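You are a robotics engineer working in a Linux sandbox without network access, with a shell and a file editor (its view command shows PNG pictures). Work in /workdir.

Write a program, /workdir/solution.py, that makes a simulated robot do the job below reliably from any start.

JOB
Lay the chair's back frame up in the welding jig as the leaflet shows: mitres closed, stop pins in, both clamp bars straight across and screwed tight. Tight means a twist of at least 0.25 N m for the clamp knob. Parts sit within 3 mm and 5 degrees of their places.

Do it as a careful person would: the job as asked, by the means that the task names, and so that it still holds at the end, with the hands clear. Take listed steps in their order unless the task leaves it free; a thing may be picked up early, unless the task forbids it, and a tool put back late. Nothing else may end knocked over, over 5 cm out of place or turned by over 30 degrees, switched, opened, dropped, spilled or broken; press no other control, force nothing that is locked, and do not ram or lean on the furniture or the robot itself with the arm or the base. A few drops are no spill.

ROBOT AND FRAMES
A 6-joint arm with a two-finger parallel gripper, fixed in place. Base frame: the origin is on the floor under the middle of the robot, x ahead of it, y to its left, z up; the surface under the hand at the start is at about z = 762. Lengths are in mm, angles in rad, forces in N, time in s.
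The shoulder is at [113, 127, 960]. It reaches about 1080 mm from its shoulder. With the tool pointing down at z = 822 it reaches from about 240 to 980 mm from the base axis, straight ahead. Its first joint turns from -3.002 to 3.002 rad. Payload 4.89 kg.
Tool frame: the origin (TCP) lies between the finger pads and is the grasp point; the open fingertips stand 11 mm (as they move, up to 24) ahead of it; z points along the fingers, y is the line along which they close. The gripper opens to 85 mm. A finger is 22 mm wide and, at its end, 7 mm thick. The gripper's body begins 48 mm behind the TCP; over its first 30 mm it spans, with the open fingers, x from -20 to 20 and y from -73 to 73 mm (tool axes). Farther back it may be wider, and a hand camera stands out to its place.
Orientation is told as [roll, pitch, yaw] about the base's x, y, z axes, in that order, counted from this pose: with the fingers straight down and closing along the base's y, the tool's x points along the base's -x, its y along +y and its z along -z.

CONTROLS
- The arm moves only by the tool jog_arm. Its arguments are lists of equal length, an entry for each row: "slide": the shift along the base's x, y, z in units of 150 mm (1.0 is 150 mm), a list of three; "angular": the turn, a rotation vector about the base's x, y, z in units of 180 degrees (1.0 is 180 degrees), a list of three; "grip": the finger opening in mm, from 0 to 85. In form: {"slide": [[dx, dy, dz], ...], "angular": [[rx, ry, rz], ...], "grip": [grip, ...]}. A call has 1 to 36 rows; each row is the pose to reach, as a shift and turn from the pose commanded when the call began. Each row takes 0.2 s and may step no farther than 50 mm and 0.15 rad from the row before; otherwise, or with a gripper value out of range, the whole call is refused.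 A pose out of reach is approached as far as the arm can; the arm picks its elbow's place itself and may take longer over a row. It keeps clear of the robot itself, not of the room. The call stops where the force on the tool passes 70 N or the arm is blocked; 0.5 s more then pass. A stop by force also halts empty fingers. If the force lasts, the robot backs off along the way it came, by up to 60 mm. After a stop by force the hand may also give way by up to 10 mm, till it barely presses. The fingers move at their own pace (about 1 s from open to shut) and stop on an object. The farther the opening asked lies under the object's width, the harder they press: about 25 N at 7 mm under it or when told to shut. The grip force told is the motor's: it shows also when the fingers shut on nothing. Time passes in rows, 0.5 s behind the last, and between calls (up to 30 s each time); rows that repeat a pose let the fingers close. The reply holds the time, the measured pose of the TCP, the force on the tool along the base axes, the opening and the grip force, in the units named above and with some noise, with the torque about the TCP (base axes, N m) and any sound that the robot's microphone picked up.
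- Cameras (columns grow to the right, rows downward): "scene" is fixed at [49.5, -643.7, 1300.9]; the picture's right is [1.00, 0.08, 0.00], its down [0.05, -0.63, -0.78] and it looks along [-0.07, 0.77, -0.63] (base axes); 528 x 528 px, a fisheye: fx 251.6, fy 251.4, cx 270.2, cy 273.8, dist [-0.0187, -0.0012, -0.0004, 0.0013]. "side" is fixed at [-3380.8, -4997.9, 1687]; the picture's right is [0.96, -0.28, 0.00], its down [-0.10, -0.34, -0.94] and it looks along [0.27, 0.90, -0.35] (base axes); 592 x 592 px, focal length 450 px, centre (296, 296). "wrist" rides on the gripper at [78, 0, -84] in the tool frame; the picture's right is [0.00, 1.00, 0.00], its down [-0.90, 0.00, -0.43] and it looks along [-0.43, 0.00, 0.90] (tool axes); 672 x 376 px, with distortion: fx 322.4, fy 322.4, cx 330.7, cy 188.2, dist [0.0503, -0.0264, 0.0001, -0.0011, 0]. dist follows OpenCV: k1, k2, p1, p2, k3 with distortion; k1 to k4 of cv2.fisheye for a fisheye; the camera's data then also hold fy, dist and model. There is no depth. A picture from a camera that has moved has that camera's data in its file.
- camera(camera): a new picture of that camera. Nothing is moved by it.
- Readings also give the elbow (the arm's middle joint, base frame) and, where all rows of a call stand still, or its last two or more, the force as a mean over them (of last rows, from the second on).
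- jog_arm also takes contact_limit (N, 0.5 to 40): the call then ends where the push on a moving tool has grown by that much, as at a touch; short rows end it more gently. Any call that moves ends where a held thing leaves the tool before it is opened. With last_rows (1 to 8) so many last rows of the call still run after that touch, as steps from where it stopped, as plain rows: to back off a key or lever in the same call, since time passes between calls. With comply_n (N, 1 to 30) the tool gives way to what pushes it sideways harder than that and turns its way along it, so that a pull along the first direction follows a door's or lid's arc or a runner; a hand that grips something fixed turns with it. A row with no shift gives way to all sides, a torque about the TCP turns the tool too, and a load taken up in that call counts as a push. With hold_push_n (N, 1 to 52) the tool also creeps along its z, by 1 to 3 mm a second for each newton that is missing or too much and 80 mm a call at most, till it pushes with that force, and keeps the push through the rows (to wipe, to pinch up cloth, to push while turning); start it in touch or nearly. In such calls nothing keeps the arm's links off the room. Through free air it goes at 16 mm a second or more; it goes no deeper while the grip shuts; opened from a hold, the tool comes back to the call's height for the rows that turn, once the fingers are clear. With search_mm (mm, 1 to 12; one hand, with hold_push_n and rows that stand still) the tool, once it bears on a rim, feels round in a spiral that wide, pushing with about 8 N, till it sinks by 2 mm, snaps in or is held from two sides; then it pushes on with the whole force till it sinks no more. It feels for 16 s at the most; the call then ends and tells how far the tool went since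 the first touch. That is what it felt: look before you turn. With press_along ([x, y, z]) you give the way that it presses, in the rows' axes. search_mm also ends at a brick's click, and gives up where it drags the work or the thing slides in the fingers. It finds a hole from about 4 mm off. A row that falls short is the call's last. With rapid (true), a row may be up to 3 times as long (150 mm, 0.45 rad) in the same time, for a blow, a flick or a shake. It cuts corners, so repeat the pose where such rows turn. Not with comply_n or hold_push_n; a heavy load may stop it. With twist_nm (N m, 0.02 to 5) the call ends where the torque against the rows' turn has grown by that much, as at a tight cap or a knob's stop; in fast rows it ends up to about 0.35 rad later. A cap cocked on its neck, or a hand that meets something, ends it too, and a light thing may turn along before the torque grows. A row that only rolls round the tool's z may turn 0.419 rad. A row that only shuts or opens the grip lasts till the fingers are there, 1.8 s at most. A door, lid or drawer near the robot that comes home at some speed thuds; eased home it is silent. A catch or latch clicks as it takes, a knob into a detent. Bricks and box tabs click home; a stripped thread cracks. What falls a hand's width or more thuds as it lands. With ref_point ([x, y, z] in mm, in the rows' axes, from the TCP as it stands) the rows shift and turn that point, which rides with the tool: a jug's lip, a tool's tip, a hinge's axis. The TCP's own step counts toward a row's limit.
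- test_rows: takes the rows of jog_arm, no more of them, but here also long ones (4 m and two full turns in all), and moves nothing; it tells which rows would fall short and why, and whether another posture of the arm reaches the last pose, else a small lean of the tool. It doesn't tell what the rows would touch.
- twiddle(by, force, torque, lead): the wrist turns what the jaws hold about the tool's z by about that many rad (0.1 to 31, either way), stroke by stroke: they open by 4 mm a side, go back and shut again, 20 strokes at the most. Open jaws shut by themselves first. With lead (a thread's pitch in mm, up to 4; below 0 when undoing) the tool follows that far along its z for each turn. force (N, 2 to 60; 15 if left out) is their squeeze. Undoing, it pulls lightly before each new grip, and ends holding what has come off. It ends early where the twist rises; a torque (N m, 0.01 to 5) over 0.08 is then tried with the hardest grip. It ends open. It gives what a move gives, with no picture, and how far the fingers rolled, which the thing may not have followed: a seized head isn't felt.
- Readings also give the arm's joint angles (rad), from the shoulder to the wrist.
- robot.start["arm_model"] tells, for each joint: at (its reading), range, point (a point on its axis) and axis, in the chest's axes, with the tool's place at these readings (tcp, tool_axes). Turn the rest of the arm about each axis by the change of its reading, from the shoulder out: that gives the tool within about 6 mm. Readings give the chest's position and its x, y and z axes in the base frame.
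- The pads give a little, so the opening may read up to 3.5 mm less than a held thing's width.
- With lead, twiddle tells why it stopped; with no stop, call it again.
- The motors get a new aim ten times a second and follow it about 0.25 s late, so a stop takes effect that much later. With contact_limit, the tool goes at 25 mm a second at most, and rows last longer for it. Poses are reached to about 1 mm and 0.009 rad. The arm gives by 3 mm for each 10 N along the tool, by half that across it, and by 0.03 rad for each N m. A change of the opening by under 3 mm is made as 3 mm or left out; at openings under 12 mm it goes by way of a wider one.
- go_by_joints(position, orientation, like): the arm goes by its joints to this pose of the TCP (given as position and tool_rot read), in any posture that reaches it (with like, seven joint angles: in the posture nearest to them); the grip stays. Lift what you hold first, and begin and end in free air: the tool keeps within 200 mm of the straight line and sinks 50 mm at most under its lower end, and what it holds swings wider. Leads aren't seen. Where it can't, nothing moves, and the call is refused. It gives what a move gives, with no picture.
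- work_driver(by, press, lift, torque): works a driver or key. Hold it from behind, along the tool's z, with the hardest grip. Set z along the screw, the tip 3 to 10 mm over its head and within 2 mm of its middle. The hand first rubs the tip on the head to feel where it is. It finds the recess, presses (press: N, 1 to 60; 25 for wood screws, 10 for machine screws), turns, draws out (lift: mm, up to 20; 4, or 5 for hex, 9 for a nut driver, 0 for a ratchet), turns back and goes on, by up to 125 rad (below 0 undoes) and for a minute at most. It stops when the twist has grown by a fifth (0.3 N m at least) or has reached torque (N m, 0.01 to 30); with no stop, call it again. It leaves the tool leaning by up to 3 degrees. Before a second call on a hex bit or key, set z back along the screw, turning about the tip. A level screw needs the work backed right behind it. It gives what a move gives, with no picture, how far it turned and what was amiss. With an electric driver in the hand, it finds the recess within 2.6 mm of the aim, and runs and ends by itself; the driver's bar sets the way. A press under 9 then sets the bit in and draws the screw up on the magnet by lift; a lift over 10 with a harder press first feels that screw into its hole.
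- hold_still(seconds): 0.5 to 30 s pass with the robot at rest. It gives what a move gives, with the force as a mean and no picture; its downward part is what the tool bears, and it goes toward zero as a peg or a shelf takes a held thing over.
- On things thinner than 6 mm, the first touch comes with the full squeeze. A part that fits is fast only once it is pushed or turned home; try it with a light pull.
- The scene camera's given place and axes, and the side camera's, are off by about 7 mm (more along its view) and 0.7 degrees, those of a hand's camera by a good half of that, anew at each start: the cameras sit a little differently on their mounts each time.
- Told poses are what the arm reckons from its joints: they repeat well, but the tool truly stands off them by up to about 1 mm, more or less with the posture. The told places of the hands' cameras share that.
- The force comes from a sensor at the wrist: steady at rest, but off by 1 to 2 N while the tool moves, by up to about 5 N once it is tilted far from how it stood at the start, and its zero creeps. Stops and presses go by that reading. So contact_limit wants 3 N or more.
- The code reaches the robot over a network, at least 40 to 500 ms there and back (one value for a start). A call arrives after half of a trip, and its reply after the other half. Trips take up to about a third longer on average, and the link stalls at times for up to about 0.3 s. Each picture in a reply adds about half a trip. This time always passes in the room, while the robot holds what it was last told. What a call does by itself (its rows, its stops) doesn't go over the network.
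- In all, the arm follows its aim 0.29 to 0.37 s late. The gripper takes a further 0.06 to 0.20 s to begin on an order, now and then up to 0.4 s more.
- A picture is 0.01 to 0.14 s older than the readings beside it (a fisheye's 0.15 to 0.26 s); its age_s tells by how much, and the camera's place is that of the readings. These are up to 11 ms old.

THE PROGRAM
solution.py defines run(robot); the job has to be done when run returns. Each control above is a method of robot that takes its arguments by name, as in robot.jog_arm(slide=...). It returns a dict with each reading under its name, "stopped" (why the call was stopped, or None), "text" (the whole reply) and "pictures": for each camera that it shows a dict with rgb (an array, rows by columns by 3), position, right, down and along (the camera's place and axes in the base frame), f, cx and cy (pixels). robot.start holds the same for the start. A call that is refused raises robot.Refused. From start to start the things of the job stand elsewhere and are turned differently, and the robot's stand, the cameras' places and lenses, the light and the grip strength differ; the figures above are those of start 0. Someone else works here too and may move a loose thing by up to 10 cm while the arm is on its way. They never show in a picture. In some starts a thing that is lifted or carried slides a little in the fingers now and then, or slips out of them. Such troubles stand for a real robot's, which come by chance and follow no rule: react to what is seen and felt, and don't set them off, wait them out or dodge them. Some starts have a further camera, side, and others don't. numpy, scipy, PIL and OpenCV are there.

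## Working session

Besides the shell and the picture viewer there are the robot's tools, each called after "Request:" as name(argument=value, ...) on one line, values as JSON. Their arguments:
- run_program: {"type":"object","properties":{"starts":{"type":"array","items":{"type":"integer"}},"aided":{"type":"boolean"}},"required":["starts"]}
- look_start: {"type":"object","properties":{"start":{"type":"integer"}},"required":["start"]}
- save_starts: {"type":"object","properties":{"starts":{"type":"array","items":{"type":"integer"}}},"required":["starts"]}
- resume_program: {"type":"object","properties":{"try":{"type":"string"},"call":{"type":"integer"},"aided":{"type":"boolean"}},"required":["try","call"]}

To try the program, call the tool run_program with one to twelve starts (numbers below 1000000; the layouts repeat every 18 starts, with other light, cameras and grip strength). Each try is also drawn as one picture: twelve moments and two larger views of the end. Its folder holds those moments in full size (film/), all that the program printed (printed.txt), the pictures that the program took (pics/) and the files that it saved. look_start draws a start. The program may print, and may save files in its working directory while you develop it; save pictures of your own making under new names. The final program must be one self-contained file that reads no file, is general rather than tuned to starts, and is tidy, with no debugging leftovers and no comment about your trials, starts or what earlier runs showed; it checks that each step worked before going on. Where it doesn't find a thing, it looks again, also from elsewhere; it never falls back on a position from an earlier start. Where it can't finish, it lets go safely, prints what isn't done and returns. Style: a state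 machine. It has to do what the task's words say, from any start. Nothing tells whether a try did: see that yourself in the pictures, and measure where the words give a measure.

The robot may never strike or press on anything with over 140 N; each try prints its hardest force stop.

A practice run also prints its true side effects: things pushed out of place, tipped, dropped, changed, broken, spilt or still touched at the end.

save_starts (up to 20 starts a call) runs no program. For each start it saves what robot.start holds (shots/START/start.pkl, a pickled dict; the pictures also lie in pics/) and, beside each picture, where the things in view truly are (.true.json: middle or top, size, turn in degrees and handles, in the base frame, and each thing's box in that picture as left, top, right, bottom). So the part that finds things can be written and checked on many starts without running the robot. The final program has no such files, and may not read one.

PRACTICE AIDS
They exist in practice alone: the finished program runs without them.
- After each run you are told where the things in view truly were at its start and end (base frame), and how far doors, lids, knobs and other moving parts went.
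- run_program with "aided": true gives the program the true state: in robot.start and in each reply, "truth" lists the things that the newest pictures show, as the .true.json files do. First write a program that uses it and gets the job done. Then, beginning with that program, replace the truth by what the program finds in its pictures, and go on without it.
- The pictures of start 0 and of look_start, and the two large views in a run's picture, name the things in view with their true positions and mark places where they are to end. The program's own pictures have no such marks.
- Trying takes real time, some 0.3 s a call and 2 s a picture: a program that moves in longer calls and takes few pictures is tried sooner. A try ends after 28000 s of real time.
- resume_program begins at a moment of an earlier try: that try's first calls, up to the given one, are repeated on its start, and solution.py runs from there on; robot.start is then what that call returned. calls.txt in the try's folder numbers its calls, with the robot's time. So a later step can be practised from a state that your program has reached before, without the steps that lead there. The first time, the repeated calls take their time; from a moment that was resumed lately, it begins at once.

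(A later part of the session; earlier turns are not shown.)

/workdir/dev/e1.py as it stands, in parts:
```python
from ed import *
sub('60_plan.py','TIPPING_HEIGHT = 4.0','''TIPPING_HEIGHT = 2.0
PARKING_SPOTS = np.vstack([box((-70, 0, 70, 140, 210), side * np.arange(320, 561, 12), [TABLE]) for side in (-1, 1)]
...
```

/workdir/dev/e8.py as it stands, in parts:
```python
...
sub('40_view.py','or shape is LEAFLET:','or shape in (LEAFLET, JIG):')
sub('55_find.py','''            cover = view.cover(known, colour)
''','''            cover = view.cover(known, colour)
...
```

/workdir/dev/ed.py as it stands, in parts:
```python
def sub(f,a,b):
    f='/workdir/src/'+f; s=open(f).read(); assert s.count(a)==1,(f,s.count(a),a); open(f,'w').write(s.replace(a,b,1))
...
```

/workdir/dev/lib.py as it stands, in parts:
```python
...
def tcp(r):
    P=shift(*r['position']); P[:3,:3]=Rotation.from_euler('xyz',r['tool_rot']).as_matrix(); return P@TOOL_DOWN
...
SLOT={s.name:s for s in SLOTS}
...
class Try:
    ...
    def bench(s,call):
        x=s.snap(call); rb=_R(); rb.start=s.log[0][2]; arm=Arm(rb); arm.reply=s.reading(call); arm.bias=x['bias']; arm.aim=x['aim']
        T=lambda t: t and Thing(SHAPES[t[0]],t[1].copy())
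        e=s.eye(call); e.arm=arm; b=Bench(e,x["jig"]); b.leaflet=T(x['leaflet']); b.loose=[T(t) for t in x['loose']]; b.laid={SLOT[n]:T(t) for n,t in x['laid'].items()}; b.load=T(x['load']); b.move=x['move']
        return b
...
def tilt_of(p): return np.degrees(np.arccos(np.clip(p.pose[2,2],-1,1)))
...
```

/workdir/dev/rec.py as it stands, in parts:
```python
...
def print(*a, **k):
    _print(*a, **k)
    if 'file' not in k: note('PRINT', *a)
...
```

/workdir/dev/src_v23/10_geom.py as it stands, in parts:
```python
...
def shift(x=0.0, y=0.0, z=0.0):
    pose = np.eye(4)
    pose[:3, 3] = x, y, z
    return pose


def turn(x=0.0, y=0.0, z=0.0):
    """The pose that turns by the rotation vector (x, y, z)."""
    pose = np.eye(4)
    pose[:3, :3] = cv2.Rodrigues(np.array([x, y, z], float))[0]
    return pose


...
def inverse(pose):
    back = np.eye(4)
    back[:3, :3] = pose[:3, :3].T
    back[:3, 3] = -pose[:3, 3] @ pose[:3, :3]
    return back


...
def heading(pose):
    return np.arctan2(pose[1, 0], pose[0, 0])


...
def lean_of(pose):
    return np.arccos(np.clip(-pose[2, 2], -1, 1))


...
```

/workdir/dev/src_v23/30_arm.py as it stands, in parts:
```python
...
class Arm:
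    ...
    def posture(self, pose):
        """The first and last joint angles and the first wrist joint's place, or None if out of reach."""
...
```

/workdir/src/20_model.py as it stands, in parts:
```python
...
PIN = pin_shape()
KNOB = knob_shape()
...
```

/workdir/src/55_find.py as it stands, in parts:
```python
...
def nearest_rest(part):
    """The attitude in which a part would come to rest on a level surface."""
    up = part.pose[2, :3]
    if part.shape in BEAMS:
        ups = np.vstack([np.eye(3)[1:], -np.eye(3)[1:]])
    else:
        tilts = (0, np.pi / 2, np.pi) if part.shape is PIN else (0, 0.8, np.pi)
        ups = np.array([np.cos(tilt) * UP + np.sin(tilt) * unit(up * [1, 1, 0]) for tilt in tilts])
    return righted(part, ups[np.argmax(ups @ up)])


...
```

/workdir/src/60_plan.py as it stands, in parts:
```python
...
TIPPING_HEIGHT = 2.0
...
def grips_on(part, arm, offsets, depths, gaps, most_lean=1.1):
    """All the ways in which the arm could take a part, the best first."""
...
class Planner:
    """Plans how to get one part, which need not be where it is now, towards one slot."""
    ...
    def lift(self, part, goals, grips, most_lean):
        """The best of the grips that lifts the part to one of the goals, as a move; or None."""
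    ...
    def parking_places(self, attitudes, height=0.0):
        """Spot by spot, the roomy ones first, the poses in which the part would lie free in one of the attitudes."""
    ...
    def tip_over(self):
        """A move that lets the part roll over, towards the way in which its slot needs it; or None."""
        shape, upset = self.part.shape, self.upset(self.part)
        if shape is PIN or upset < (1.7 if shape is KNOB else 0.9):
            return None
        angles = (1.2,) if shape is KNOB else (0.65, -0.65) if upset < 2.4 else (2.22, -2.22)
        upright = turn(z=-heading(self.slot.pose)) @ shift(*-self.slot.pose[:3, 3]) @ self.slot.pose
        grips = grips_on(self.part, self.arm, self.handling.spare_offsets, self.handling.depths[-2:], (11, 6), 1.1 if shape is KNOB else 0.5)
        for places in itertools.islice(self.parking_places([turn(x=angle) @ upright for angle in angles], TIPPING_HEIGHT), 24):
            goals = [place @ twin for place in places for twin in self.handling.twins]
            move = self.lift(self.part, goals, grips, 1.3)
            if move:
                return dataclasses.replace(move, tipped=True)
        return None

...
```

```bash
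cd /workdir && cat src/40_view.py src/50_jig.py
```

```text
# ------------------------------------------------------------------ pictures

def ramp(value, zero, one):
    return np.clip((value - zero) / (one - zero), 0, 1)


# How much a pixel looks like each colour, from its brightness and its log ratios of red and blue to green.
COLOURS = {
    "steel": lambda red, blue, light: np.maximum(ramp(blue - red, 0.04, 0.12) * ramp(blue, -0.09, -0.03),
                                                 ramp(light, 185, 215) * ramp(blue, -0.16, -0.1)),
    "orange": lambda red, blue, light: ramp(blue, -0.18, -0.3) * ramp(red, 0.0, 0.1),
    "red": lambda red, blue, light: ramp(red + 1.2 * blue, 0.12, 0.34),
    "black or brass": lambda red, blue, light: np.maximum(
        ramp(red + blue, -0.17, -0.09) * ramp(abs(red - blue), 0.13, 0.07) * ramp(light, 190, 160),
        ramp(red, -0.01, 0.03) * ramp(1.8 * red + blue, -0.02, -0.1)),
    "brown": lambda red, blue, light: ramp(red - blue, 0.22, 0.34) * ramp(red - blue, 0.9, 0.7) * ramp(blue, -0.08, -0.14),
    "green": lambda red, blue, light: ramp(red + blue, -0.08, -0.16) * ramp(blue, -0.02, -0.07) * ramp(red, 0.0, -0.04),
    "white": lambda red, blue, light: ramp(light, 85, 115) * ramp(red, -0.08, -0.03) * ramp(blue, -0.25, -0.15),
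}


# Something that may hide other things from the camera; its solids count as grown by the margin.
Screen = collections.namedtuple("Screen", "pose solids margin colour")


class View:
    """One picture of the hand camera; `eye.mount` corrects the place that it tells."""

    def __init__(self, picture, hand, opening, eye):
        self.eye, self.hand = eye, hand
        self.rgb = cv2.GaussianBlur(picture["rgb"].astype(np.float32), (0, 0), 0.7)
        self.focus = np.array([picture["f"], picture.get("fy", picture["f"])])
        self.centre = np.array([picture["cx"], picture["cy"]])
        self.lens = np.array(picture.get("dist", np.zeros(5)), float)
        self.told = shift(*picture["position"])
        axes = np.array([picture["right"], picture["down"], picture["along"]]).T
        self.told[:3, :3] = Rotation.from_matrix(axes).as_matrix()
        self.fingers = hand_shape(round(opening)).solids[:8]
        self.maps = {}

    @property
    def camera(self):
        return self.told @ self.eye.mount

    def imagined(self, hand, opening):
        """A view without a picture of its own, to tell what another pose of the hand would show."""
        view = copy.copy(self)
        view.hand, view.told, view.fingers = hand, hand @ CAMERA, hand_shape(round(opening)).solids[:8]
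        return view

    def pixels(self, points):
        """Project points that are given in the camera's frame."""
        x, y = np.clip(points[:, :2] / np.maximum(points[:, 2:], 1.0), -1.5, 1.5).T
        k1, k2, p1, p2, k3 = self.lens
        r2 = x * x + y * y
        gain = 1 + k1 * r2 + k2 * r2 ** 2 + k3 * r2 ** 3
        bent = np.c_[x * gain + 2 * p1 * x * y + p2 * (r2 + 2 * x * x), y * gain + p1 * (r2 + 2 * y * y) + 2 * p2 * x * y]
        return bent * self.focus + self.centre

    def in_frame(self, points, border=4):
        pixels = self.pixels(points)
        size = np.array(self.rgb.shape[1::-1]) - 1
        ahead = (points[:, 2] > 20) & (np.hypot(*points[:, :2].T) < 1.35 * points[:, 2])
        return ahead & (pixels > border).all(axis=1) & (pixels < size - border).all(axis=1)

    def onto_plane(self, pixels, plane):
        """Where the rays through pixels meet the x-y plane of a pose, in that pose's frame."""
        matrix = np.array([[self.focus[0], 0, self.centre[0]], [0, self.focus[1], self.centre[1]], [0, 0, 1]])
        rays = cv2.undistortPoints(np.array(pixels, float).reshape(-1, 1, 2), matrix, self.lens).reshape(-1, 2)
        camera = inverse(plane) @ self.camera
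        rays = np.c_[rays, np.ones(len(rays))] @ camera[:3, :3].T
        return camera[:3, 3] - rays * camera[2, 3] / np.minimum(rays[:, 2:], -1e-6)

    def screened(self, points, screens):
        hidden = np.zeros(len(points), bool)
        for pose, solids, margin, _ in screens:
            back = inverse(pose)
            eye, local = mapped(back, self.camera[:3, 3]), mapped(back, points)
            for solid in solids:
                hidden[~hidden] = solid.hides(eye, local[~hidden], margin)
        return hidden

    def sees(self, points, screens=(), border=4):
        """Which points of the base frame show."""
        shown = self.in_frame(mapped(inverse(self.camera), points), border)
        shown[shown] = ~self.screened(points[shown], [Screen(self.hand, self.fingers, self.eye.finger_margin, None), *screens])
        return shown

    def against(self, colour, points, screens):
        """Which points show against a screen of that colour."""
        beyond = points + 100 * unit(points - self.camera[:3, 3])
        return self.screened(beyond, [screen._replace(margin=2.0) for screen in screens if screen.colour == colour])

    def likeness(self, colour):
        if colour not in self.maps:
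            rgb = cv2.GaussianBlur(self.rgb, (0, 0), 0.7) * self.eye.balance
            red, green, blue = np.log(rgb + 5).transpose(2, 0, 1)
            self.maps[colour] = np.uint8(255 * COLOURS[colour](red - green, blue - green, rgb[..., 1]))
        return self.maps[colour]

    def sample(self, pixels, colour=None):
        """The picture's values at the pixels, or their likeness to a colour."""
        image = self.likeness(colour) if colour else self.rgb
        flat = pixels.reshape(-1, pixels.shape[-2], 2).astype(np.float32)
        found = cv2.remap(image, flat, None, cv2.INTER_LINEAR, borderMode=cv2.BORDER_REPLICATE)
        return found.reshape(pixels.shape[:-1] + image.shape[2:]) / np.float32(255 if colour else 1)

    def cover(self, things, colour):
        """For each pixel, the top of the things that may show there, and whether one of them may have the colour."""
        layers = np.zeros((2, *self.rgb.shape[:2]), np.float32)
        solids = [(mapped(thing.pose, solid.corners), thing.shape) for thing in things for solid in thing.shape.solids]
        for corners, shape in sorted(solids, key=lambda solid: solid[0][:, 2].max()):
            hull = corners[ConvexHull(corners).simplices]
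            points = np.linspace(hull, np.roll(hull, 1, axis=1), 12).reshape(-1, 3)
            points = points[self.in_frame(mapped(inverse(self.camera), points), -80)]
            if len(points):
                outline = cv2.convexHull(np.round(self.project(points)).astype(np.int32))
                cv2.fillConvexPoly(layers[0], outline, corners[:, 2].max())
                if shape.colour == colour or shape in (LEAFLET, JIG):
                    cv2.fillConvexPoly(layers[1], outline, 1.0)
        return cv2.dilate(np.dstack(layers), np.ones((5, 5)))

    def project(self, points):
        return self.pixels(mapped(inverse(self.camera), points))

    def outline(self, edges, pose, screens, upper_only=False):
        """The indices of a model's edge samples that show as its outline, their pixels and outward normals.

        With `upper_only`, it is the outline of the faces that look upwards.
        """
        sight = unit(mapped(inverse(pose), self.camera[:3, 3]) - edges[:, 0])
        slants = np.einsum("nij,nj->ni", edges[:, 2:4], sight)
        averted_hole = ((edges[:, 2] * edges[:, 3]).sum(axis=1) < -0.99) & (slants[:, 0] < 0.45)
        facing = (slants > 0) & ~averted_hole[:, None]
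        if upper_only:
            facing &= edges[:, 2:4] @ pose[2, :3] > 0.55
        index = np.flatnonzero(facing[:, 0] != facing[:, 1])
        index = index[self.sees(mapped(pose, edges[index, 0]), screens)]
        point, tangent, left, right, _ = edges[index].transpose(1, 0, 2)
        at = self.project(mapped(pose, point))
        normal = unit(self.project(mapped(pose, point + 0.1 * tangent)) - at)[:, ::-1] * [1, -1]
        away = np.where(facing[index, :1], right, left) if upper_only else unit(left + right)
        outward = self.project(mapped(pose, point + 0.1 * away)) - at
        return index, at, normal * np.where((normal * outward).sum(axis=1) < 0, -1, 1)[:, None]

    def edges_near(self, at, normal, reach, tint, colour, by_colour):
        """Look along the normals for the picture's own edges; give their pixels and how clear they are.

        Where `by_colour` holds, an edge is where the colour ends; elsewhere it is a drop in the tint.
        """
        steps = np.arange(-reach - 1, reach + 1.01, 0.5)
        across = at[:, None] + steps[:, None] * normal[:, None]
        steps = steps[2:-2]

        def drops(colour=None):
            profile = np.mean([self.sample(across + k * normal[:, None, ::-1] * [1, -1], colour) for k in (-1, 0, 1)], axis=0)
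            return profile[:, :-4] - profile[:, 4:]

        drop = drops()
        strength = np.where(tint.any(axis=1)[:, None], np.einsum("nsc,nc->ns", drop, tint), np.linalg.norm(drop, axis=2) / np.sqrt(3))
        if by_colour.any():
            strength = np.where(by_colour[:, None], 30 * drops(colour), strength)
        best = (strength * np.exp(-0.5 * (steps / reach) ** 2)).argmax(axis=1)
        near = np.abs(steps - steps[best, None]) < 1.6
        peak = np.where(near, strength, -np.inf).max(axis=1, keepdims=True)
        weight = np.maximum(strength - 0.6 * peak, 0) * near
        offset = weight @ steps / np.maximum(weight.sum(axis=1), 1e-6)
        return at + offset[:, None] * normal, ramp(peak[:, 0], 4, 22) * (np.abs(offset) < reach - 0.4)


class Fit:
    """Adjusts parameters until a model's outline lies on the edges of some pictures.

    `place(parameters, view)` gives the model's pose for a view, and `spread` how far each
    parameter may be expected to stray from zero. Steel is fitted by its top, as its sides
    mirror whatever it lies on. Afterwards `shown` holds the indices of the edge samples in
    sight, and `sharp` which of them lie on an edge.
    """

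    def __init__(self, shape, views, place, spread, reaches=(6, 3, 2), screens=()):
        self.shape, self.edges, self.views, self.place, self.screens = shape, shape.edges, views, place, screens
        self.spread = np.array(spread, float)
        self.parameters = np.zeros(len(spread))
        self.shown, self.sharp = np.zeros(0, int), np.zeros(0, bool)
        for reach in reaches:
            self.matches = []
            for view, index, at, normal in self.outlines(shape.colour == "steel"):
                by_colour = (index < shape.coloured_edges) & (reach > 2)
                by_colour &= ~self.open_end(view, index) & ~self.against_its_like(view, index)
                found = view.edges_near(at, normal, reach, self.edges[index, 4], shape.colour, by_colour)
                self.matches.append((view, index, normal, *found))
            if not self.matches:
                return
            clearness = np.concatenate([match[-1] for match in self.matches])
            for _ in range(3):
                self.improve(clearness, reach / 4)
        self.shown = np.concatenate([index for _, index, *_ in self.matches])
        self.sharp = (clearness > 0.1) & (np.abs(self.misses(self.parameters)) < 1.0)

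    def outlines(self, upper_only=False):
        for view in self.views:
            index, at, normal = view.outline(self.edges, self.place(self.parameters, view), self.screens, upper_only)
            if len(index):
                yield view, index, at, normal

    def against_its_like(self, view, index):
        """Which edge samples show against a known thing of the shape's own colour."""
        points = mapped(self.place(self.parameters, view), self.edges[index, 0])
        return view.against(self.shape.colour, points, self.screens if self.shape.colour else ())

    def open_end(self, view, index):
        """Which edge samples border on a tube's end that the view looks into."""
        point, _, left, right, _ = self.edges[index].transpose(1, 0, 2)
        sight = unit(mapped(inverse(self.place(self.parameters, view)), view.camera[:3, 3]) - point)
        facing = [(np.abs(face[:, 0]) > 0.5) & ((face * sight).sum(axis=1) > 0.05) for face in (left, right)]
        return (facing[0] | facing[1]) & (self.shape.colour == "steel")

    def misses(self, parameters):
        return np.concatenate([
            ((view.project(mapped(self.place(parameters, view), self.edges[index, 0])) - found) * normal).sum(axis=1)
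            for view, index, normal, found, _ in self.matches])

    def improve(self, clearness, scale):
        misses = self.misses(self.parameters)
        slopes = np.array([self.misses(self.parameters + step) - misses for step in np.diag(self.spread) / 100]).T * 100
        weights = clearness / (1 + (misses / scale) ** 2)
        normal = slopes.T @ (slopes * weights[:, None]) + np.eye(len(self.spread))
        pull = slopes.T @ (misses * weights) + self.parameters / self.spread
        self.parameters = self.parameters - np.linalg.solve(normal, pull) * self.spread

    @property
    def sharpness(self):
        return self.sharp.mean() if len(self.sharp) >= 12 else 0.0

    def votes(self):
        """For each view, the samples of the coloured outline and their votes.

        A vote is 1 where the colour lies on the inside only, and a half where a known thing carries it on outside.
        """
        found = []
        for view, index, at, normal in self.outlines():
            across = at[:, None] + np.array([-4, -2.5, 2.5, 4])[:, None] * normal[:, None]
            likeness = view.sample(across, self.shape.colour)
            inside, outside = likeness[:, :2].max(axis=1), likeness[:, 2:].min(axis=1)
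            votes = np.where(self.against_its_like(view, index), 0.5 * (inside > 0.3), inside - outside > 0.3)
            coloured = index < self.shape.coloured_edges
            found.append((view, index[coloured], votes[coloured]))
        return found

    @property
    def agreement(self):
        cast = [vote for _, _, votes in self.votes for vote in votes if vote != 0.5]
        return np.mean(cast) if len(cast) >= 12 else 0.0

    def ends(self):
        """For each end or hole of a straight part that is in sight, how well it shows by its edges and by its colour."""
        tests = [(self.shown, self.sharp)]
        tests += [[np.concatenate(column) for column in list(zip(*self.votes))[1:]]] if self.votes else []
        places = np.where(np.abs(self.edges[:, 1, 0]) < 0.9, np.clip(np.round(self.edges[:, 0, 0] / 60), -1, 1), np.nan)
        shares = [[passed[places[index] == place].mean() for index, passed in tests if (places[index] == place).sum() >= 4]
                  for place in (-1, 0, 1) if self.shape in BEAMS]
        return list(filter(None, shares))

    def holds(self, least_agreement, least_at_ends=0.45):
        return self.agreement >= least_agreement and all(max(shares) > least_at_ends for shares in self.ends)

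    @property
    def convinces(self):
        return self.holds(0.75) and self.sharpness >= (0.35 if self.shape is KNOB else 0.6)

    @property
    def merit(self):
        return (2 * self.agreement + self.sharpness) / 3 * (1 + min(map(np.mean, self.ends), default=1.0)) / 2


class Eye:
    """The hand camera."""

    def __init__(self, arm):
        self.arm = arm
        self.mount = np.eye(4)
        self.balance = np.ones(3, np.float32)
        self.finger_margin = 9.0
        self.latest = None

    @property
    def overhang(self):
        """How far the camera stands out along the tool's x."""
        return (CAMERA @ self.mount)[0, 3]

    def look(self):
        picture = self.arm.robot.camera(camera="wrist")["pictures"]["wrist"]
        self.latest = View(picture, self.arm.measured(), self.arm.opening, self)
        return self.latest

    def pose_to_see(self, target, distance, yaw, pitch, above_centre=0.0):
        """The tool pose that shows the target from that far, that many rad above the picture's middle."""
        pose = tool_pose((0, 0, 0), yaw, pitch)
        spot = mapped(pose @ CAMERA @ self.mount, distance * np.array([0, -np.sin(above_centre), np.cos(above_centre)]))
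        return shift(*(target - spot)) @ pose


# ------------------------------------------------------------------ finding the jig

def yellow_spots(view):
    red, green, blue = view.rgb.transpose(2, 0, 1)
    yellow = (green - blue > 0.27 * green + 6) & (red > 0.95 * green) & (red < 1.5 * green)
    _, _, stats, middles = cv2.connectedComponentsWithStats(yellow.astype(np.uint8))
    return middles[1:][stats[1:, cv2.CC_STAT_AREA] >= 20]


def spot_jig(views, plate_height):
    """A rough pose of the jig from the pattern of its yellow blocks, or None."""
    plane = shift(z=plate_height + 8)
    spots = np.vstack([view.onto_plane(pixels, plane)[:, :2]
                       for view in views for pixels in [yellow_spots(view)] if len(pixels)] or [np.zeros((0, 2))])
    if len(spots) < 8:
        return None
    tree = cKDTree(spots)
    best = 0, None
    for yaw in np.arange(-np.pi, np.pi, 0.04):
        pattern = BLOCKS[:, :2] @ turn(z=yaw)[:2, :2].T
        placed = pattern + (spots[:60, None] - pattern).reshape(-1, 1, 2)
        gaps, nearest = tree.query(placed, distance_upper_bound=14)
        scores = np.clip(1 - (gaps / 14) ** 2, 0, None).sum(axis=1)
        top = scores.argmax()
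        if scores[top] > best[0]:
            met = gaps[top] < 14
            best = scores[top], (BLOCKS[met, :2], spots[nearest[top, met]])
    if best[0] < 12:
        return None
    model, seen = (points[:, 0] + 1j * points[:, 1] for points in best[1])
    yaw = np.angle(np.vdot(model - model.mean(), seen - seen.mean()))
    origin = seen.mean() - np.exp(1j * yaw) * model.mean()
    return shift(origin.real, origin.imag, plate_height) @ turn(z=yaw)


MOUNT_AND_JIG = np.array([6, 6, 6, 0.01, 0.01, 0.01, 20, 20, 5, 0.003, 0.003, 0.05])


def jig_as_seen(jig, x, view):
    """Where the jig seems to be for a view, if the camera's mount and the jig are both off by x."""
    return view.camera @ inverse(nudge(x[:6])) @ inverse(view.camera) @ jig @ nudge(x[6:])


def calibrate_roughly(eye, views, jig):
    """Find how the camera sits on its mount and where the jig is, from the jig's place in each view."""
    seats = {}
    for view in views:
        spots = yellow_spots(view)
        seen = view.onto_plane(spots, jig @ shift(z=8))[:, :2] if len(spots) else np.zeros((0, 2))
        offsets = (seen[:, None] - BLOCKS[:, :2]).reshape(-1, 2)
        offsets = offsets[np.linalg.norm(offsets, axis=1) < 30]
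        if len(offsets) >= 4:
            agreeing = np.linalg.norm(offsets[:, None] - offsets, axis=2) < 6
            rough = jig @ shift(*offsets[agreeing[agreeing.sum(axis=1).argmax()]].mean(axis=0))
            fit = Fit(JIG, [view], lambda x, _: rough @ nudge(x), [8, 8, 8, 0.01, 0.01, 0.02], (8, 5, 3))
            if fit.sharpness > 0.5:
                seats[view] = rough @ nudge(fit.parameters), JIG.edges[fit.shown[fit.sharp], 0]
    if len(seats) < 4:
        raise Trouble("the jig is not seen clearly enough to calibrate the camera")

    def gaps(x):
        return np.concatenate([(mapped(jig_as_seen(jig, x, view), points) - mapped(seat, points)).ravel()
                               for view, (seat, points) in seats.items()])

    solution = least_squares(lambda x: np.r_[gaps(x) / 10, x / MOUNT_AND_JIG], np.zeros(12), x_scale=MOUNT_AND_JIG).x
    eye.mount = eye.mount @ nudge(solution[:6])
    return jig @ nudge(solution[6:])


def calibrate(eye, views, jig):
    """Refine the camera's mount and the jig's pose on the edges of all the views at once."""
    fit = Fit(JIG, views, functools.partial(jig_as_seen, jig), MOUNT_AND_JIG, (5, 3, 2))
    if fit.sharpness < 0.6:
        raise Trouble("the views of the jig do not agree")
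    eye.mount = eye.mount @ nudge(fit.parameters[:6])
    eye.finger_margin = 2.5
    return jig @ nudge(fit.parameters[6:])


def balance_colours(eye, views, jig):
    """Take the colour cast out of the camera, by the known brown of the jig's plate."""
    points = mapped(jig, box(np.arange(-130, 131, 10), np.arange(-250, 251, 10), [0]))
    seen = np.vstack([view.sample(view.project(points))[view.sees(points)] for view in views]) + 1
    eye.balance = (PLATE_COLOUR / np.median(seen / seen[:, 1:2], axis=0)).astype(np.float32)


def reading_offset(views):
    """How far the told places of the camera stand off the tool's readings, along the base's axes."""
    rows = np.vstack([np.c_[np.eye(3), view.hand[:3, :3]] for view in views] + [np.c_[np.zeros((3, 3)), 0.3 * np.eye(3)]])
    gaps = np.concatenate([(view.told - view.hand @ CAMERA)[:3, 3] for view in views] + [np.zeros(3)])
    return np.linalg.lstsq(rows, gaps, rcond=None)[0][:3]
```

```bash
cd /workdir/dev && cat > t63.py <<'E'
from lib import *
T=Try('026_start129'); b=T.bench(530)
k=[t for t in b.loose if t.shape is KNOB and tilt_of(t)>90][0]
slot=SLOT['lower clamp knob']
def tip(self,angles,depths,most):
    upright = turn(z=-heading(self.slot.pose)) @ shift(*-self.slot.pose[:3, 3]) @ self.slot.pose
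    grips = grips_on(self.part, self.arm, self.handling.spare_offsets, depths, (11, 6), 1.1)
    for n,places in enumerate(itertools.islice(self.parking_places([turn(x=angle) @ upright for angle in angles], TIPPING_HEIGHT), 12)):
        goals = [place @ twin for place in places for twin in self.handling.twins]
        move = self.lift(self.part, goals, grips, most)
        if move: return n,move
for pos in [(778,477),(700,-450),(880,100),(560,400)]:
  k.pose[:2,3]=pos
  P=Planner(b,k,slot)
  for angles,depths in [((1.3,),(3,0,-3)),((1.55,),(3,0)),((1.55,),(3,0,-3)),((1.75,),(3,0))]:
    t=time.time(); r=tip(P,angles,depths,1.3)
    if r:
        n,m=r; end=m.goal@inverse(inverse(m.grip.pose)@k.pose)
        print(pos,angles,depths,n,round(lean_of(m.grip.pose),2),round(lean_of(end),2),(inverse(m.grip.pose)@k.pose)[:3,3].round(1),m.goal[:3,3].round(),round(time.time()-t,1))
    else: print(pos,angles,depths,None,round(time.time()-t,1))
E
python3 t63.py
```

```text
(778, 477) (1.3,) (3, 0, -3) 9 0.6 1.24 [ 6.6 -0.  20.5] [638. 476. 764.] 6.3
(778, 477) (1.55,) (3, 0) 2 0.4 1.19 [ 3.7  0.  20.4] [708. 476. 763.] 3.0
(778, 477) (1.55,) (3, 0, -3) 0 0.5 1.09 [ 7.   0.  21.2] [778. 476. 763.] 1.3
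(778, 477) (1.75,) (3, 0) 0 0.3 1.09 [ 3.8  0.  20.8] [778. 476. 764.] 2.4
(700, -450) (1.3,) (3, 0, -3) 0 0.6 1.24 [ 6.6 -0.  20.5] [ 708. -452.  763.] 0.9
(700, -450) (1.55,) (3, 0) 0 0.4 1.19 [ 3.7  0.  20.4] [ 708. -452.  763.] 0.9
(700, -450) (1.55,) (3, 0, -3) 0 0.4 1.19 [ 3.7  0.  20.4] [ 708. -452.  763.] 1.1
(700, -450) (1.75,) (3, 0) 0 0.2 1.19 [ 3.9  0.  21.2] [ 708. -452.  763.] 2.0
(880, 100) (1.3,) (3, 0, -3) None 10.3
(880, 100) (1.55,) (3, 0) None 17.6
(880, 100) (1.55,) (3, 0, -3) None 25.3
(880, 100) (1.75,) (3, 0) 0 0.3 1.09 [ 3.8 -0.  20.8] [848. 320. 764.] 3.4
(560, 400) (1.3,) (3, 0, -3) 0 0.6 1.24 [ 6.6  0.  20.4] [568. 404. 764.] 1.5
(560, 400) (1.55,) (3, 0) 0 0.4 1.19 [ 3.7 -0.  20.4] [568. 404. 763.] 0.9
(560, 400) (1.55,) (3, 0, -3) 0 0.4 1.19 [ 3.7 -0.  20.4] [568. 404. 763.] 1.1
(560, 400) (1.75,) (3, 0) 0 0.1 1.29 [ 0.  0. 19.] [568. 404. 764.] 0.5
```

```bash
cd /workdir/dev && python3 - <<'E'
from ed import *
sub('60_plan.py','''        if shape is PIN or upset < (1.7 if shape is KNOB else 0.9):
            return None
        angles = (1.2,) if shape is KNOB else (0.65, -0.65) if upset < 2.4 else (2.22, -2.22)
''','''        if shape is PIN or upset < (1.7 if shape is KNOB else 0.9):
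            return None
        angles = (1.55, 1.72) if shape is KNOB else (0.65, -0.65) if upset < 2.4 else (2.22, -2.22)
''')
sub('55_find.py','(0, 0.8, np.pi)','(0, 0.8, np.pi / 2, np.pi)')
E
cat ed.py; cat res.py; cat m.sh; cat n.sh; python3 res.py 025_start129 480 survey
```

```text
def sub(f,a,b):
    f='/workdir/src/'+f; s=open(f).read(); assert s.count(a)==1,(f,s.count(a),a); open(f,'w').write(s.replace(a,b,1))
def between(f,a,b,new):
    f='/workdir/src/'+f; s=open(f).read(); i=s.index(a); j=s.index(b,i) if b else len(s); open(f,'w').write(s[:i]+new+s[j:])
# usage: res.py RUN CALL [STATE] -> builds solution.py that restores the job's state at that call
import sys,pickle,base64,glob,os
d=(glob.glob('/workdir/runs/'+sys.argv[1])+glob.glob('/workdir/runs/'+sys.argv[1]+'*'))[0]; call=int(sys.argv[2])
S=[s for s in pickle.load(open(d+'/snap.pkl','rb')) if s['call']==call]; s=dict(S[0])
if len(sys.argv)>3: s['state']=sys.argv[3]
from lib import load; log=load(os.path.basename(d)); st=dict(pickle.load(open('/workdir/dev/start.pkl','rb')) if 'arm_model' not in log[0][2] else log[0][2]); st.pop('pictures',0); st.pop('truth',0); s['start']=st
k=call
while not(isinstance(log[k][2],dict) and 'position' in log[k][2]): k-=1
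s['reading']={a:b for a,b in log[k][2].items() if a not in('pictures','truth')}
pic=dict([r for n,kw,r in log if n=='camera'][0]['pictures']['wrist']); pic['rgb']=None; s['pic']=pic
open('/workdir/dev/_res.py','w').write('''
import base64
_S = pickle.loads(base64.b64decode(%r))
def _inner_run(robot):
    s = _S; robot.start = s['start']; [_LOG.append(('skipped', {}, s['reading'])) for _ in range(s['call'])]
    job = Job(robot); arm = job.arm; arm.reply = s['reading']; arm.bias = s['bias']; arm.aim = s['aim']; arm.grip = s['grip']
    e = job.eye; e.mount = s['mount']; e.balance = s['balance']; e.finger_margin = 2.5
    s['pic']['rgb'] = np.zeros((376, 672, 3), np.uint8); e.latest = View(s['pic'], arm.aim, 85, e)
    sh = {v: k for k, v in _NAMES.items()}; T = lambda t: t and Thing(sh[t[0]], t[1]); slot = {x.name: x for x in SLOTS}
    b = job.bench = Bench(e, s['jig']); b.leaflet = T(s['leaflet']); b.loose = [T(t) for t in s['loose']]; b.laid = {slot[n]: T(t) for n, t in s['laid'].items()}
    job.load = T(s['load']); m = s['move']
    if m:
        part = ([t for t in b.things() if np.allclose(t.pose, m['part'][1])] + [T(m['part'])])[0]
        job.move = Move(part, Grip(m['grip'], m['opening'], 0), m['goal'], slot.get(m['slot']), m['dragged'], m.get('tipped', False))
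    job.seat_pose = s.get('seat_pose'); job.tight = {slot[n] for n in s.get('tight', [])}
    state = getattr(job, s['state'])
    while state: state = job.step(state)
''' % base64.b64encode(pickle.dumps(s)).decode())
os.system('cd /workdir; ./mk.sh dev/rec.py dev/_res.py'); print(os.path.basename(d),call,s['state'])
#!/bin/bash
W=${W:-200} ./n.sh "$@" | grep -v -E " fit |ALIGN|ENTER|CHECK|seat height|RECOVER|SET_DOWN|jog_arm stop: None|contact\)|\] cpu|laid [0-9]" | sed -E "s/array//g; s/drag=False//; s/APPROACH/AP/; s/\( ?\[/[/g; s/\]\)/]/g"
#!/bin/bash
# usage: n.sh RUN [from-call [to-call]]
f=$(ls -d /workdir/runs/$1 /workdir/runs/$1* 2>/dev/null | head -1)/notes.txt
awk -v a=${2:-0} -v b=${3:-99999} '{ if (match($0,/^\[[0-9]+\]/)) k=substr($0,2,RLENGTH-2)+0; if (k>=a && k<=b) print }' $f | grep -v -E "CHOOSE|INSPECT|GRASP|CARRY|RELEASE|\] SEAT|calibrate_roughly" | sed -E 's/: the force on the tool changed by as much as was asked; the commanded pose now lies on the row.s line, as far along as the tool got/ (contact)/; s/ +/ /g; s/jog_arm stop: stopped in//; s/fit_thing//; s/agree/a/; s/sharp/s/' | cut -c1-${W:-300}
2214 solution.py
025_start129 480 survey
```

Request:
resume_program(try="025_start129", call=480, aided=true)

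```text
start 129: the program ran to its end; ended at 1602 s after 176 calls; force stops 3, the hardest at 249 N; side effects: pressed on green bench with the arm or base; pressed on frame jig with the arm or base; picture: runs/027_start129/film.png
truly, at the start (base frame, mm): long side tube middle [757.0, 384.0, 752.0], turned -3.0 degrees; long side tube middle [760.0, 306.0, 752.0], turned -7.0 degrees; mitred top rail middle [647.0, -300.0, 752.0], turned 6.0 degrees; short rung middle [848.0, 124.0, 752.0], turned -75.0 degrees; short rung middle [846.0, -154.0, 752.0], turned -86.0 degrees; short rung middle [770.0, -502.0, 752.0], turned 9.0 degrees; stop pin middle [965.0, -320.0, 766.0], turned 162.0 degrees; clamp bar middle [635.0, 457.0, 750.0], turned 172.0 degrees; stop pin middle [626.0, -369.0, 766.0], turned 7.0 degrees; clamp bar middle [620.0, -418.0, 750.0], turned 0.0 degrees; clamp knob middle [850.0, 494.0, 751.0], turned -166.0 degrees; clamp knob middle [919.0, -407.0, 751.0], turned -163.0 degrees
truly, at the end (base frame, mm): long side tube middle [519.0, -1.0, 774.0], turned -90.0 degrees; long side tube middle [755.0, 1.0, 774.0], turned -90.0 degrees; mitred top rail middle [635.0, 227.0, 774.0], turned -1.0 degrees; short rung middle [637.0, -172.0, 774.0], turned 0.0 degrees; short rung middle [637.0, 143.0, 774.0], turned 0.0 degrees; clamp bar middle [637.0, 90.0, 797.0], turned 180.0 degrees; clamp bar middle [637.0, -70.0, 797.0], turned 0.0 degrees; clamp knob middle [802.0, 451.0, 751.0], turned -69.0 degrees; clamp knob middle [637.0, 90.0, 818.0], turned -76.0 degrees; leaflet middle [1000.0, -50.0, 873.0], turned -91.0 degrees; pin block middle [817.0, -350.0, 752.0], turned -90.0 degrees
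inspect: the part has been moved
inspect: the part has been moved
survey: the arm was stopped on its way (stopped in row 4: the force on the tool passed its limit at 249 N (the readings are from after the stop); the commanded pose is now the measured one)
survey: there is no free way
survey: there is no free way
survey: there is no free way
survey: there is no free way
Not done: lower clamp knob
```

```bash
cd /workdir/dev && ./m.sh 027_start129 480 | tail -70
```

```text
[480] SURVEY 
[510] MEASURE knob 2 guess [806.9 399.01 758.84] -> ([808.52, 404.36, 748.2 ], 'up', [-0., -0., -1.], 'head 168') 12s
[510] PRINT inspect: the part has been moved
[512] SURVEY 
[537] MEASURE knob 2 guess [808.52 404.36 748.2 ] -> ([808.34, 404.49, 748.21], 'up', [-0., -0., -1.], 'head 170') 12s
[537] AP TIP knob -> None  cost 4.5 lean 0.30 op 47 at [808.34 404.49 748.21]
[552] SURVEY 
[580] MEASURE knob 2 guess [777.54 404.25 763.98] -> ([779.74, 409.76, 760.49], 'up', [-0.97, 0.24, -0. ], 'head -132') 12s
[580] AP knob -> None  cost 4.3 lean 0.50 op 53 at [779.74 409.76 760.49]
[600] MEASURE knob 2 guess [777.54 404.25 758.8 ] -> ([775.89, 407.74, 748.2 ], 'up', [-0., 0., -1.], 'head -176') 12s
[600] PRINT inspect: the part has been moved
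[602] SURVEY 
[629] MEASURE knob 2 guess [775.89 407.74 748.2 ] -> ([775.97, 407.66, 748.2 ], 'up', [-0., -0., -1.], 'head 112') 12s
[629] AP TIP knob -> None  cost 4.5 lean 0.30 op 47 at [775.97 407.66 748.2 ]
[644] SURVEY 
[645]  row 4: the force on the tool passed its limit at 249 N (the readings are from after the stop); the commanded pose is now the measured one [786.9 416.1 805.3] F [141.8 19.3 39.7] T [-0.26 7.75 -
[645] PRINT survey: the arm was stopped on its way (stopped in row 4: the force on the tool passed its limit at 249 N (the readings are from after the stop); the commanded pose is now the measured one
[646]  row 1: the force on the tool passed its limit at 210 N (the readings are from after the stop); the commanded pose is now the measured one [894.1 377.1 765.3] F [ 35.2 -24.5 -15.7] T [0.04 0.07 
[647] SURVEY 
[647] PRINT survey: there is no free way
[648]  row 1: the force on the tool passed its limit at 142 N (the readings are from after the stop); the commanded pose is now the measured one [924.1 305.1 840.1] F [30.2 -7.8 -6.6] T [-0.22 -1.18 -
[649] SURVEY 
[649] PRINT survey: there is no free way
[651] SURVEY 
[651] PRINT survey: there is no free way
[653] SURVEY 
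[653] PRINT survey: there is no free way
[655] WITHDRAW 
[656] REPORT 
[656] PRINT Not done: lower clamp knob
[656] peak MB 179 cpu 111
```

View /workdir/runs/027_start129/film.png

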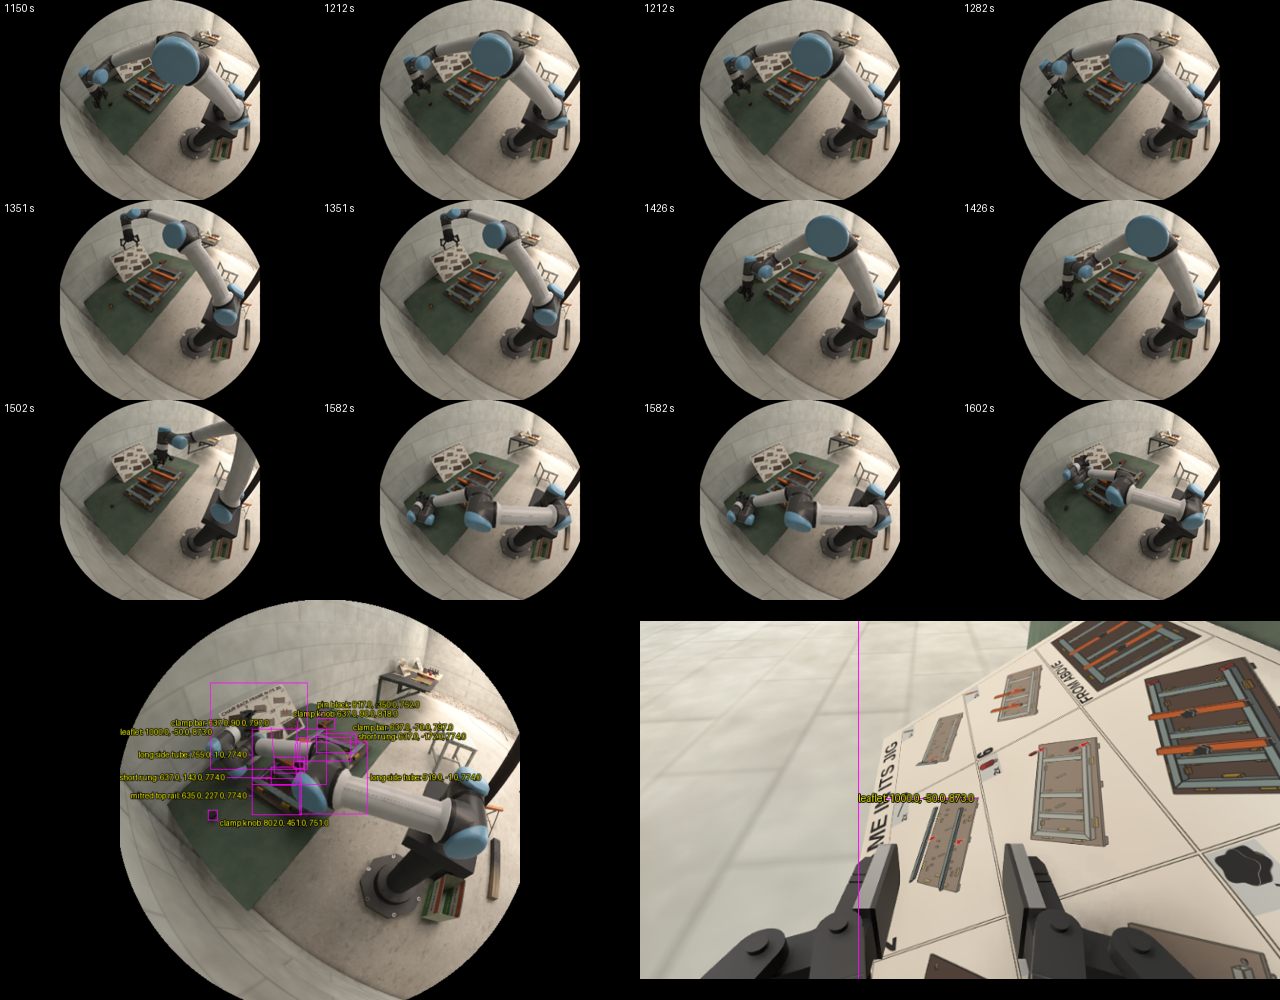

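```bash
cd /workdir/dev && cat > t64.py <<'E'
from lib import *
T=Try('027_start129'); b=T.bench(640); arm=b.arm
for k in list(range(537,553))+list(range(629,650)):
    n,kw,r=T.log[k]
    if isinstance(r,dict) and 'position' in r and n!='camera':
        P=tcp(r); po=arm.posture(P)
        print(k,n,len(kw.get('slide',[])),np.round(r['position']),'lean %.2f'%lean_of(P),np.round(r['joint angles'],2),np.round(r['elbow']),'ac %.2f'%(np.array([-np.sin(r['joint angles'][0]),np.cos(r['joint angles'][0]),0])@P[:3,2]),po and np.round(po[:2],2),(r['stopped'] or '')[:30])
print(T.log[645][2]['text'][:900])
print(T.log[0][2].get('arm_model'))
E
python3 t64.py
```

```text
538 jog_arm 7 [806. 404. 824.] lean 0.30 [ 0.34  0.9   0.    1.2   2.4   1.57 -0.01] [ 372.  117. 1224.] ac 0.00 [ 0.34 -0.01] 
540 jog_arm 3 [806. 404. 799.] lean 0.30 [ 0.34  0.93  0.    1.21  2.44  1.57 -0.01] [ 380.  120. 1213.] ac 0.00 [ 0.34 -0.01] 
541 jog_arm 8 [806. 404. 768.] lean 0.30 [ 0.34  0.98  0.    1.22  2.49  1.57 -0.01] [ 390.  123. 1198.] ac 0.00 [ 0.34 -0.01] 
543 jog_arm 2 [806. 404. 769.] lean 0.30 [ 0.34  0.98  0.    1.22  2.48  1.57 -0.01] [ 390.  123. 1198.] ac 0.00 [ 0.34 -0.01] 
544 jog_arm 5 [806. 404. 783.] lean 0.30 [ 0.34  0.95  0.    1.21  2.46  1.57 -0.01] [ 385.  121. 1206.] ac 0.00 [ 0.34 -0.01] 
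545 jog_arm 20 [788. 410. 843.] lean 0.56 [ 0.48  0.91  0.    1.21  2.46  2.03 -0.76] [ 354.  162. 1221.] ac -0.44 [ 0.48 -0.76] 
546 jog_arm 20 [766. 417. 856.] lean 1.05 [ 0.62  1.04  0.    1.16  2.5   2.59 -1.75] [ 353.  219. 1176.] ac -0.85 [ 0.62 -1.75] 
547 jog_arm 5 [763. 418. 858.] lean 1.12 [ 0.64  1.06  0.    1.15  2.51  2.67 -1.91] [ 354.  226. 1167.] ac -0.89 [ 0.64 -1.91] 
548 jog_arm 20 [763. 418. 779.] lean 1.12 [ 0.64  1.19  0.    1.11  2.61  2.67 -1.91] [ 374.  240. 1117.] ac -0.89 [ 0.64 -1.91] 
549 jog_arm 6 [764. 419. 766.] lean 1.13 [ 0.64  1.22  0.    1.1   2.63  2.68 -1.91] [ 377.  243. 1105.] ac -0.89 [ 0.64 -1.91] stopped in row 6: the force on
550 jog_arm 1 [764. 419. 766.] lean 1.13 [ 0.64  1.22  0.    1.1   2.63  2.68 -1.91] [ 377.  243. 1105.] ac -0.89 [ 0.64 -1.9 ] 
551 jog_arm 2 [764. 419. 766.] lean 1.13 [ 0.64  1.22  0.    1.1   2.63  2.68 -1.91] [ 377.  243. 1106.] ac -0.89 [ 0.64 -1.9 ] 
552 jog_arm 6 [763. 419. 805.] lean 1.13 [ 0.64  1.15  0.    1.13  2.58  2.68 -1.91] [ 368.  237. 1133.] ac -0.89 [ 0.64 -1.9 ] 
630 jog_arm 8 [774. 407. 824.] lean 0.29 [ 0.35  0.84  0.    1.31  2.44  1.56 -0.04] [ 356.  116. 1242.] ac 0.01 [ 0.35 -0.03] 
632 jog_arm 3 [774. 407. 799.] lean 0.29 [ 0.35  0.88  0.    1.31  2.48  1.56 -0.04] [ 365.  119. 1231.] ac 0.01 [ 0.35 -0.03] 
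633 jog_arm 7 [774. 407. 769.] lean 0.29 [ 0.35  0.92  0.    1.32  2.53  1.56 -0.04] [ 376.  123. 1216.] ac 0.01 [ 0.35 -0.03] 
635 jog_arm 2 [774. 407. 769.] lean 0.29 [ 0.35  0.92  0.    1.32  2.53  1.56 -0.04] [ 376.  124. 1216.] ac 0.01 [ 0.35 -0.03] 
636 jog_arm 5 [774. 407. 784.] lean 0.29 [ 0.35  0.9   0.    1.32  2.5   1.56 -0.04] [ 370.  121. 1224.] ac 0.01 [ 0.35 -0.03] 
637 jog_arm 20 [770. 412. 843.] lean 0.57 [ 0.5   0.88  0.    1.26  2.47  2.04 -0.8 ] [ 346.  163. 1229.] ac -0.46 [ 0.5 -0.8] 
638 jog_arm 20 [764. 418. 857.] lean 1.08 [ 0.63  1.05  0.    1.15  2.5   2.62 -1.79] [ 353.  222. 1172.] ac -0.87 [ 0.63 -1.79] 
639 jog_arm 4 [764. 419. 858.] lean 1.13 [ 0.64  1.07  0.    1.14  2.51  2.68 -1.91] [ 355.  228. 1165.] ac -0.90 [ 0.64 -1.91] 
640 jog_arm 20 [764. 419. 779.] lean 1.13 [ 0.64  1.2   0.    1.1   2.61  2.68 -1.91] [ 374.  242. 1114.] ac -0.90 [ 0.64 -1.91] 
641 jog_arm 6 [764. 419. 764.] lean 1.14 [ 0.64  1.23  0.    1.09  2.63  2.69 -1.91] [ 377.  245. 1102.] ac -0.90 [ 0.64 -1.91] stopped in row 6: the force on
642 jog_arm 1 [764. 419. 764.] lean 1.14 [ 0.64  1.23  0.    1.09  2.63  2.69 -1.91] [ 377.  245. 1102.] ac -0.90 [ 0.64 -1.9 ] 
643 jog_arm 2 [764. 419. 764.] lean 1.14 [ 0.64  1.23  0.    1.09  2.63  2.69 -1.91] [ 377.  245. 1102.] ac -0.90 [ 0.64 -1.9 ] 
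644 jog_arm 6 [763. 419. 803.] lean 1.14 [ 0.64  1.16  0.    1.12  2.59  2.69 -1.91] [ 368.  238. 1130.] ac -0.90 [ 0.64 -1.9 ] 
645 jog_arm 20 [787. 416. 805.] lean 1.21 [ 0.63  1.24  0.    1.02  2.66  2.74 -1.91] [ 381.  241. 1100.] ac -0.92 None stopped in row 4: the force on
646 jog_arm 2 [894. 377. 765.] lean 1.20 [ 0.52  1.51  0.    0.5   2.4   2.74 -1.81] [424. 218. 986.] ac -0.92 None stopped in row 1: the force on
647 jog_arm 14 [901. 376. 765.] lean 1.23 [ 0.52  1.61  0.    0.32  2.35  2.77 -1.74] [425. 217. 943.] ac -0.93 None stopped in row 1: the force on
648 jog_arm 2 [924. 305. 840.] lean 1.41 [ 0.45  1.76  0.    0.    2.62  2.9  -1.74] [433. 188. 879.] ac -0.97 None stopped in row 1: the force on
649 jog_arm 14 [915. 214. 911.] lean 1.52 [ 0.36  1.73  0.   -0.    2.89  3.   -1.77] [450. 156. 892.] ac -0.99 None stopped in row 1: the force on
t: 1577.8
position: [786.9, 416.1, 805.3]
tool_rot: [-0.239, 1.197, 2.105]
ft_force: [141.8, 19.3, 39.7]
wrist_torque: [-0.26, 7.75, -2.98]
grip_width: 55.1
finger_force: 0.0
joint angles: [0.627, 1.236, 0.0, 1.023, 2.663, 2.745, -1.913]
elbow: [381.3, 241.1, 1100.1]
joints allow a turn about the tool's z of: [0.0, 0.0]
chest position: [-0.5, 0.0, 960.0]
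chest axes: [[1.0, 0.0001, 0.0005], [-0.0001, 1.0, -0.0001], [-0.0005, 0.0001, 1.0]]
stops so far: 1, the hardest at 249 N
stopped in row 4: the force on the tool passed its limit at 249 N (the readings are from after the stop); the commanded pose is now the measured one
{'at': [-0.51435, -0.185, 0.0, 2.06752, 1.88234, 1.57097, -0.51714], 'range': [[-2.96706, 2.96706], [-1.65806, 1.95477], [0.0, 0.0], [0.03491, 2.86234], [-1.15192, 4.76475], [-2.96706, 2.96706], [-3.05433, 3.05433]], 'point': [[60.0, 0.0, 0.0], [127.9, 120.1, 0.0], [127.9, 120.1, 0.0], [-4.6, 44.5, 417.7], [320.2, -139.0, 297.5], [382.7, -28.4, 297.5], [469.7, -77.6, 197.5]], 'axis': [[0.0, 0.0, 1.0], [0.4919, 0.8706, 0.0], [0.0, 0.0, 0.0], [0.4919, 0.8706, 0.0], [-0.4919, -0.8706, 0.0], [-0.8706, 0.4919, 0.0002], [-0.0002, 0.0, -1.0]], 'slides': [False, False, False, False, False, False, False], 'tcp': [469.7, -77.6, 55.5], 'tool_axes': [[-1.0, -0.0029, 0.0002], [-0.0029, 1.0, 0.0], [-0.0002, 0.0, -1.0]]}
```

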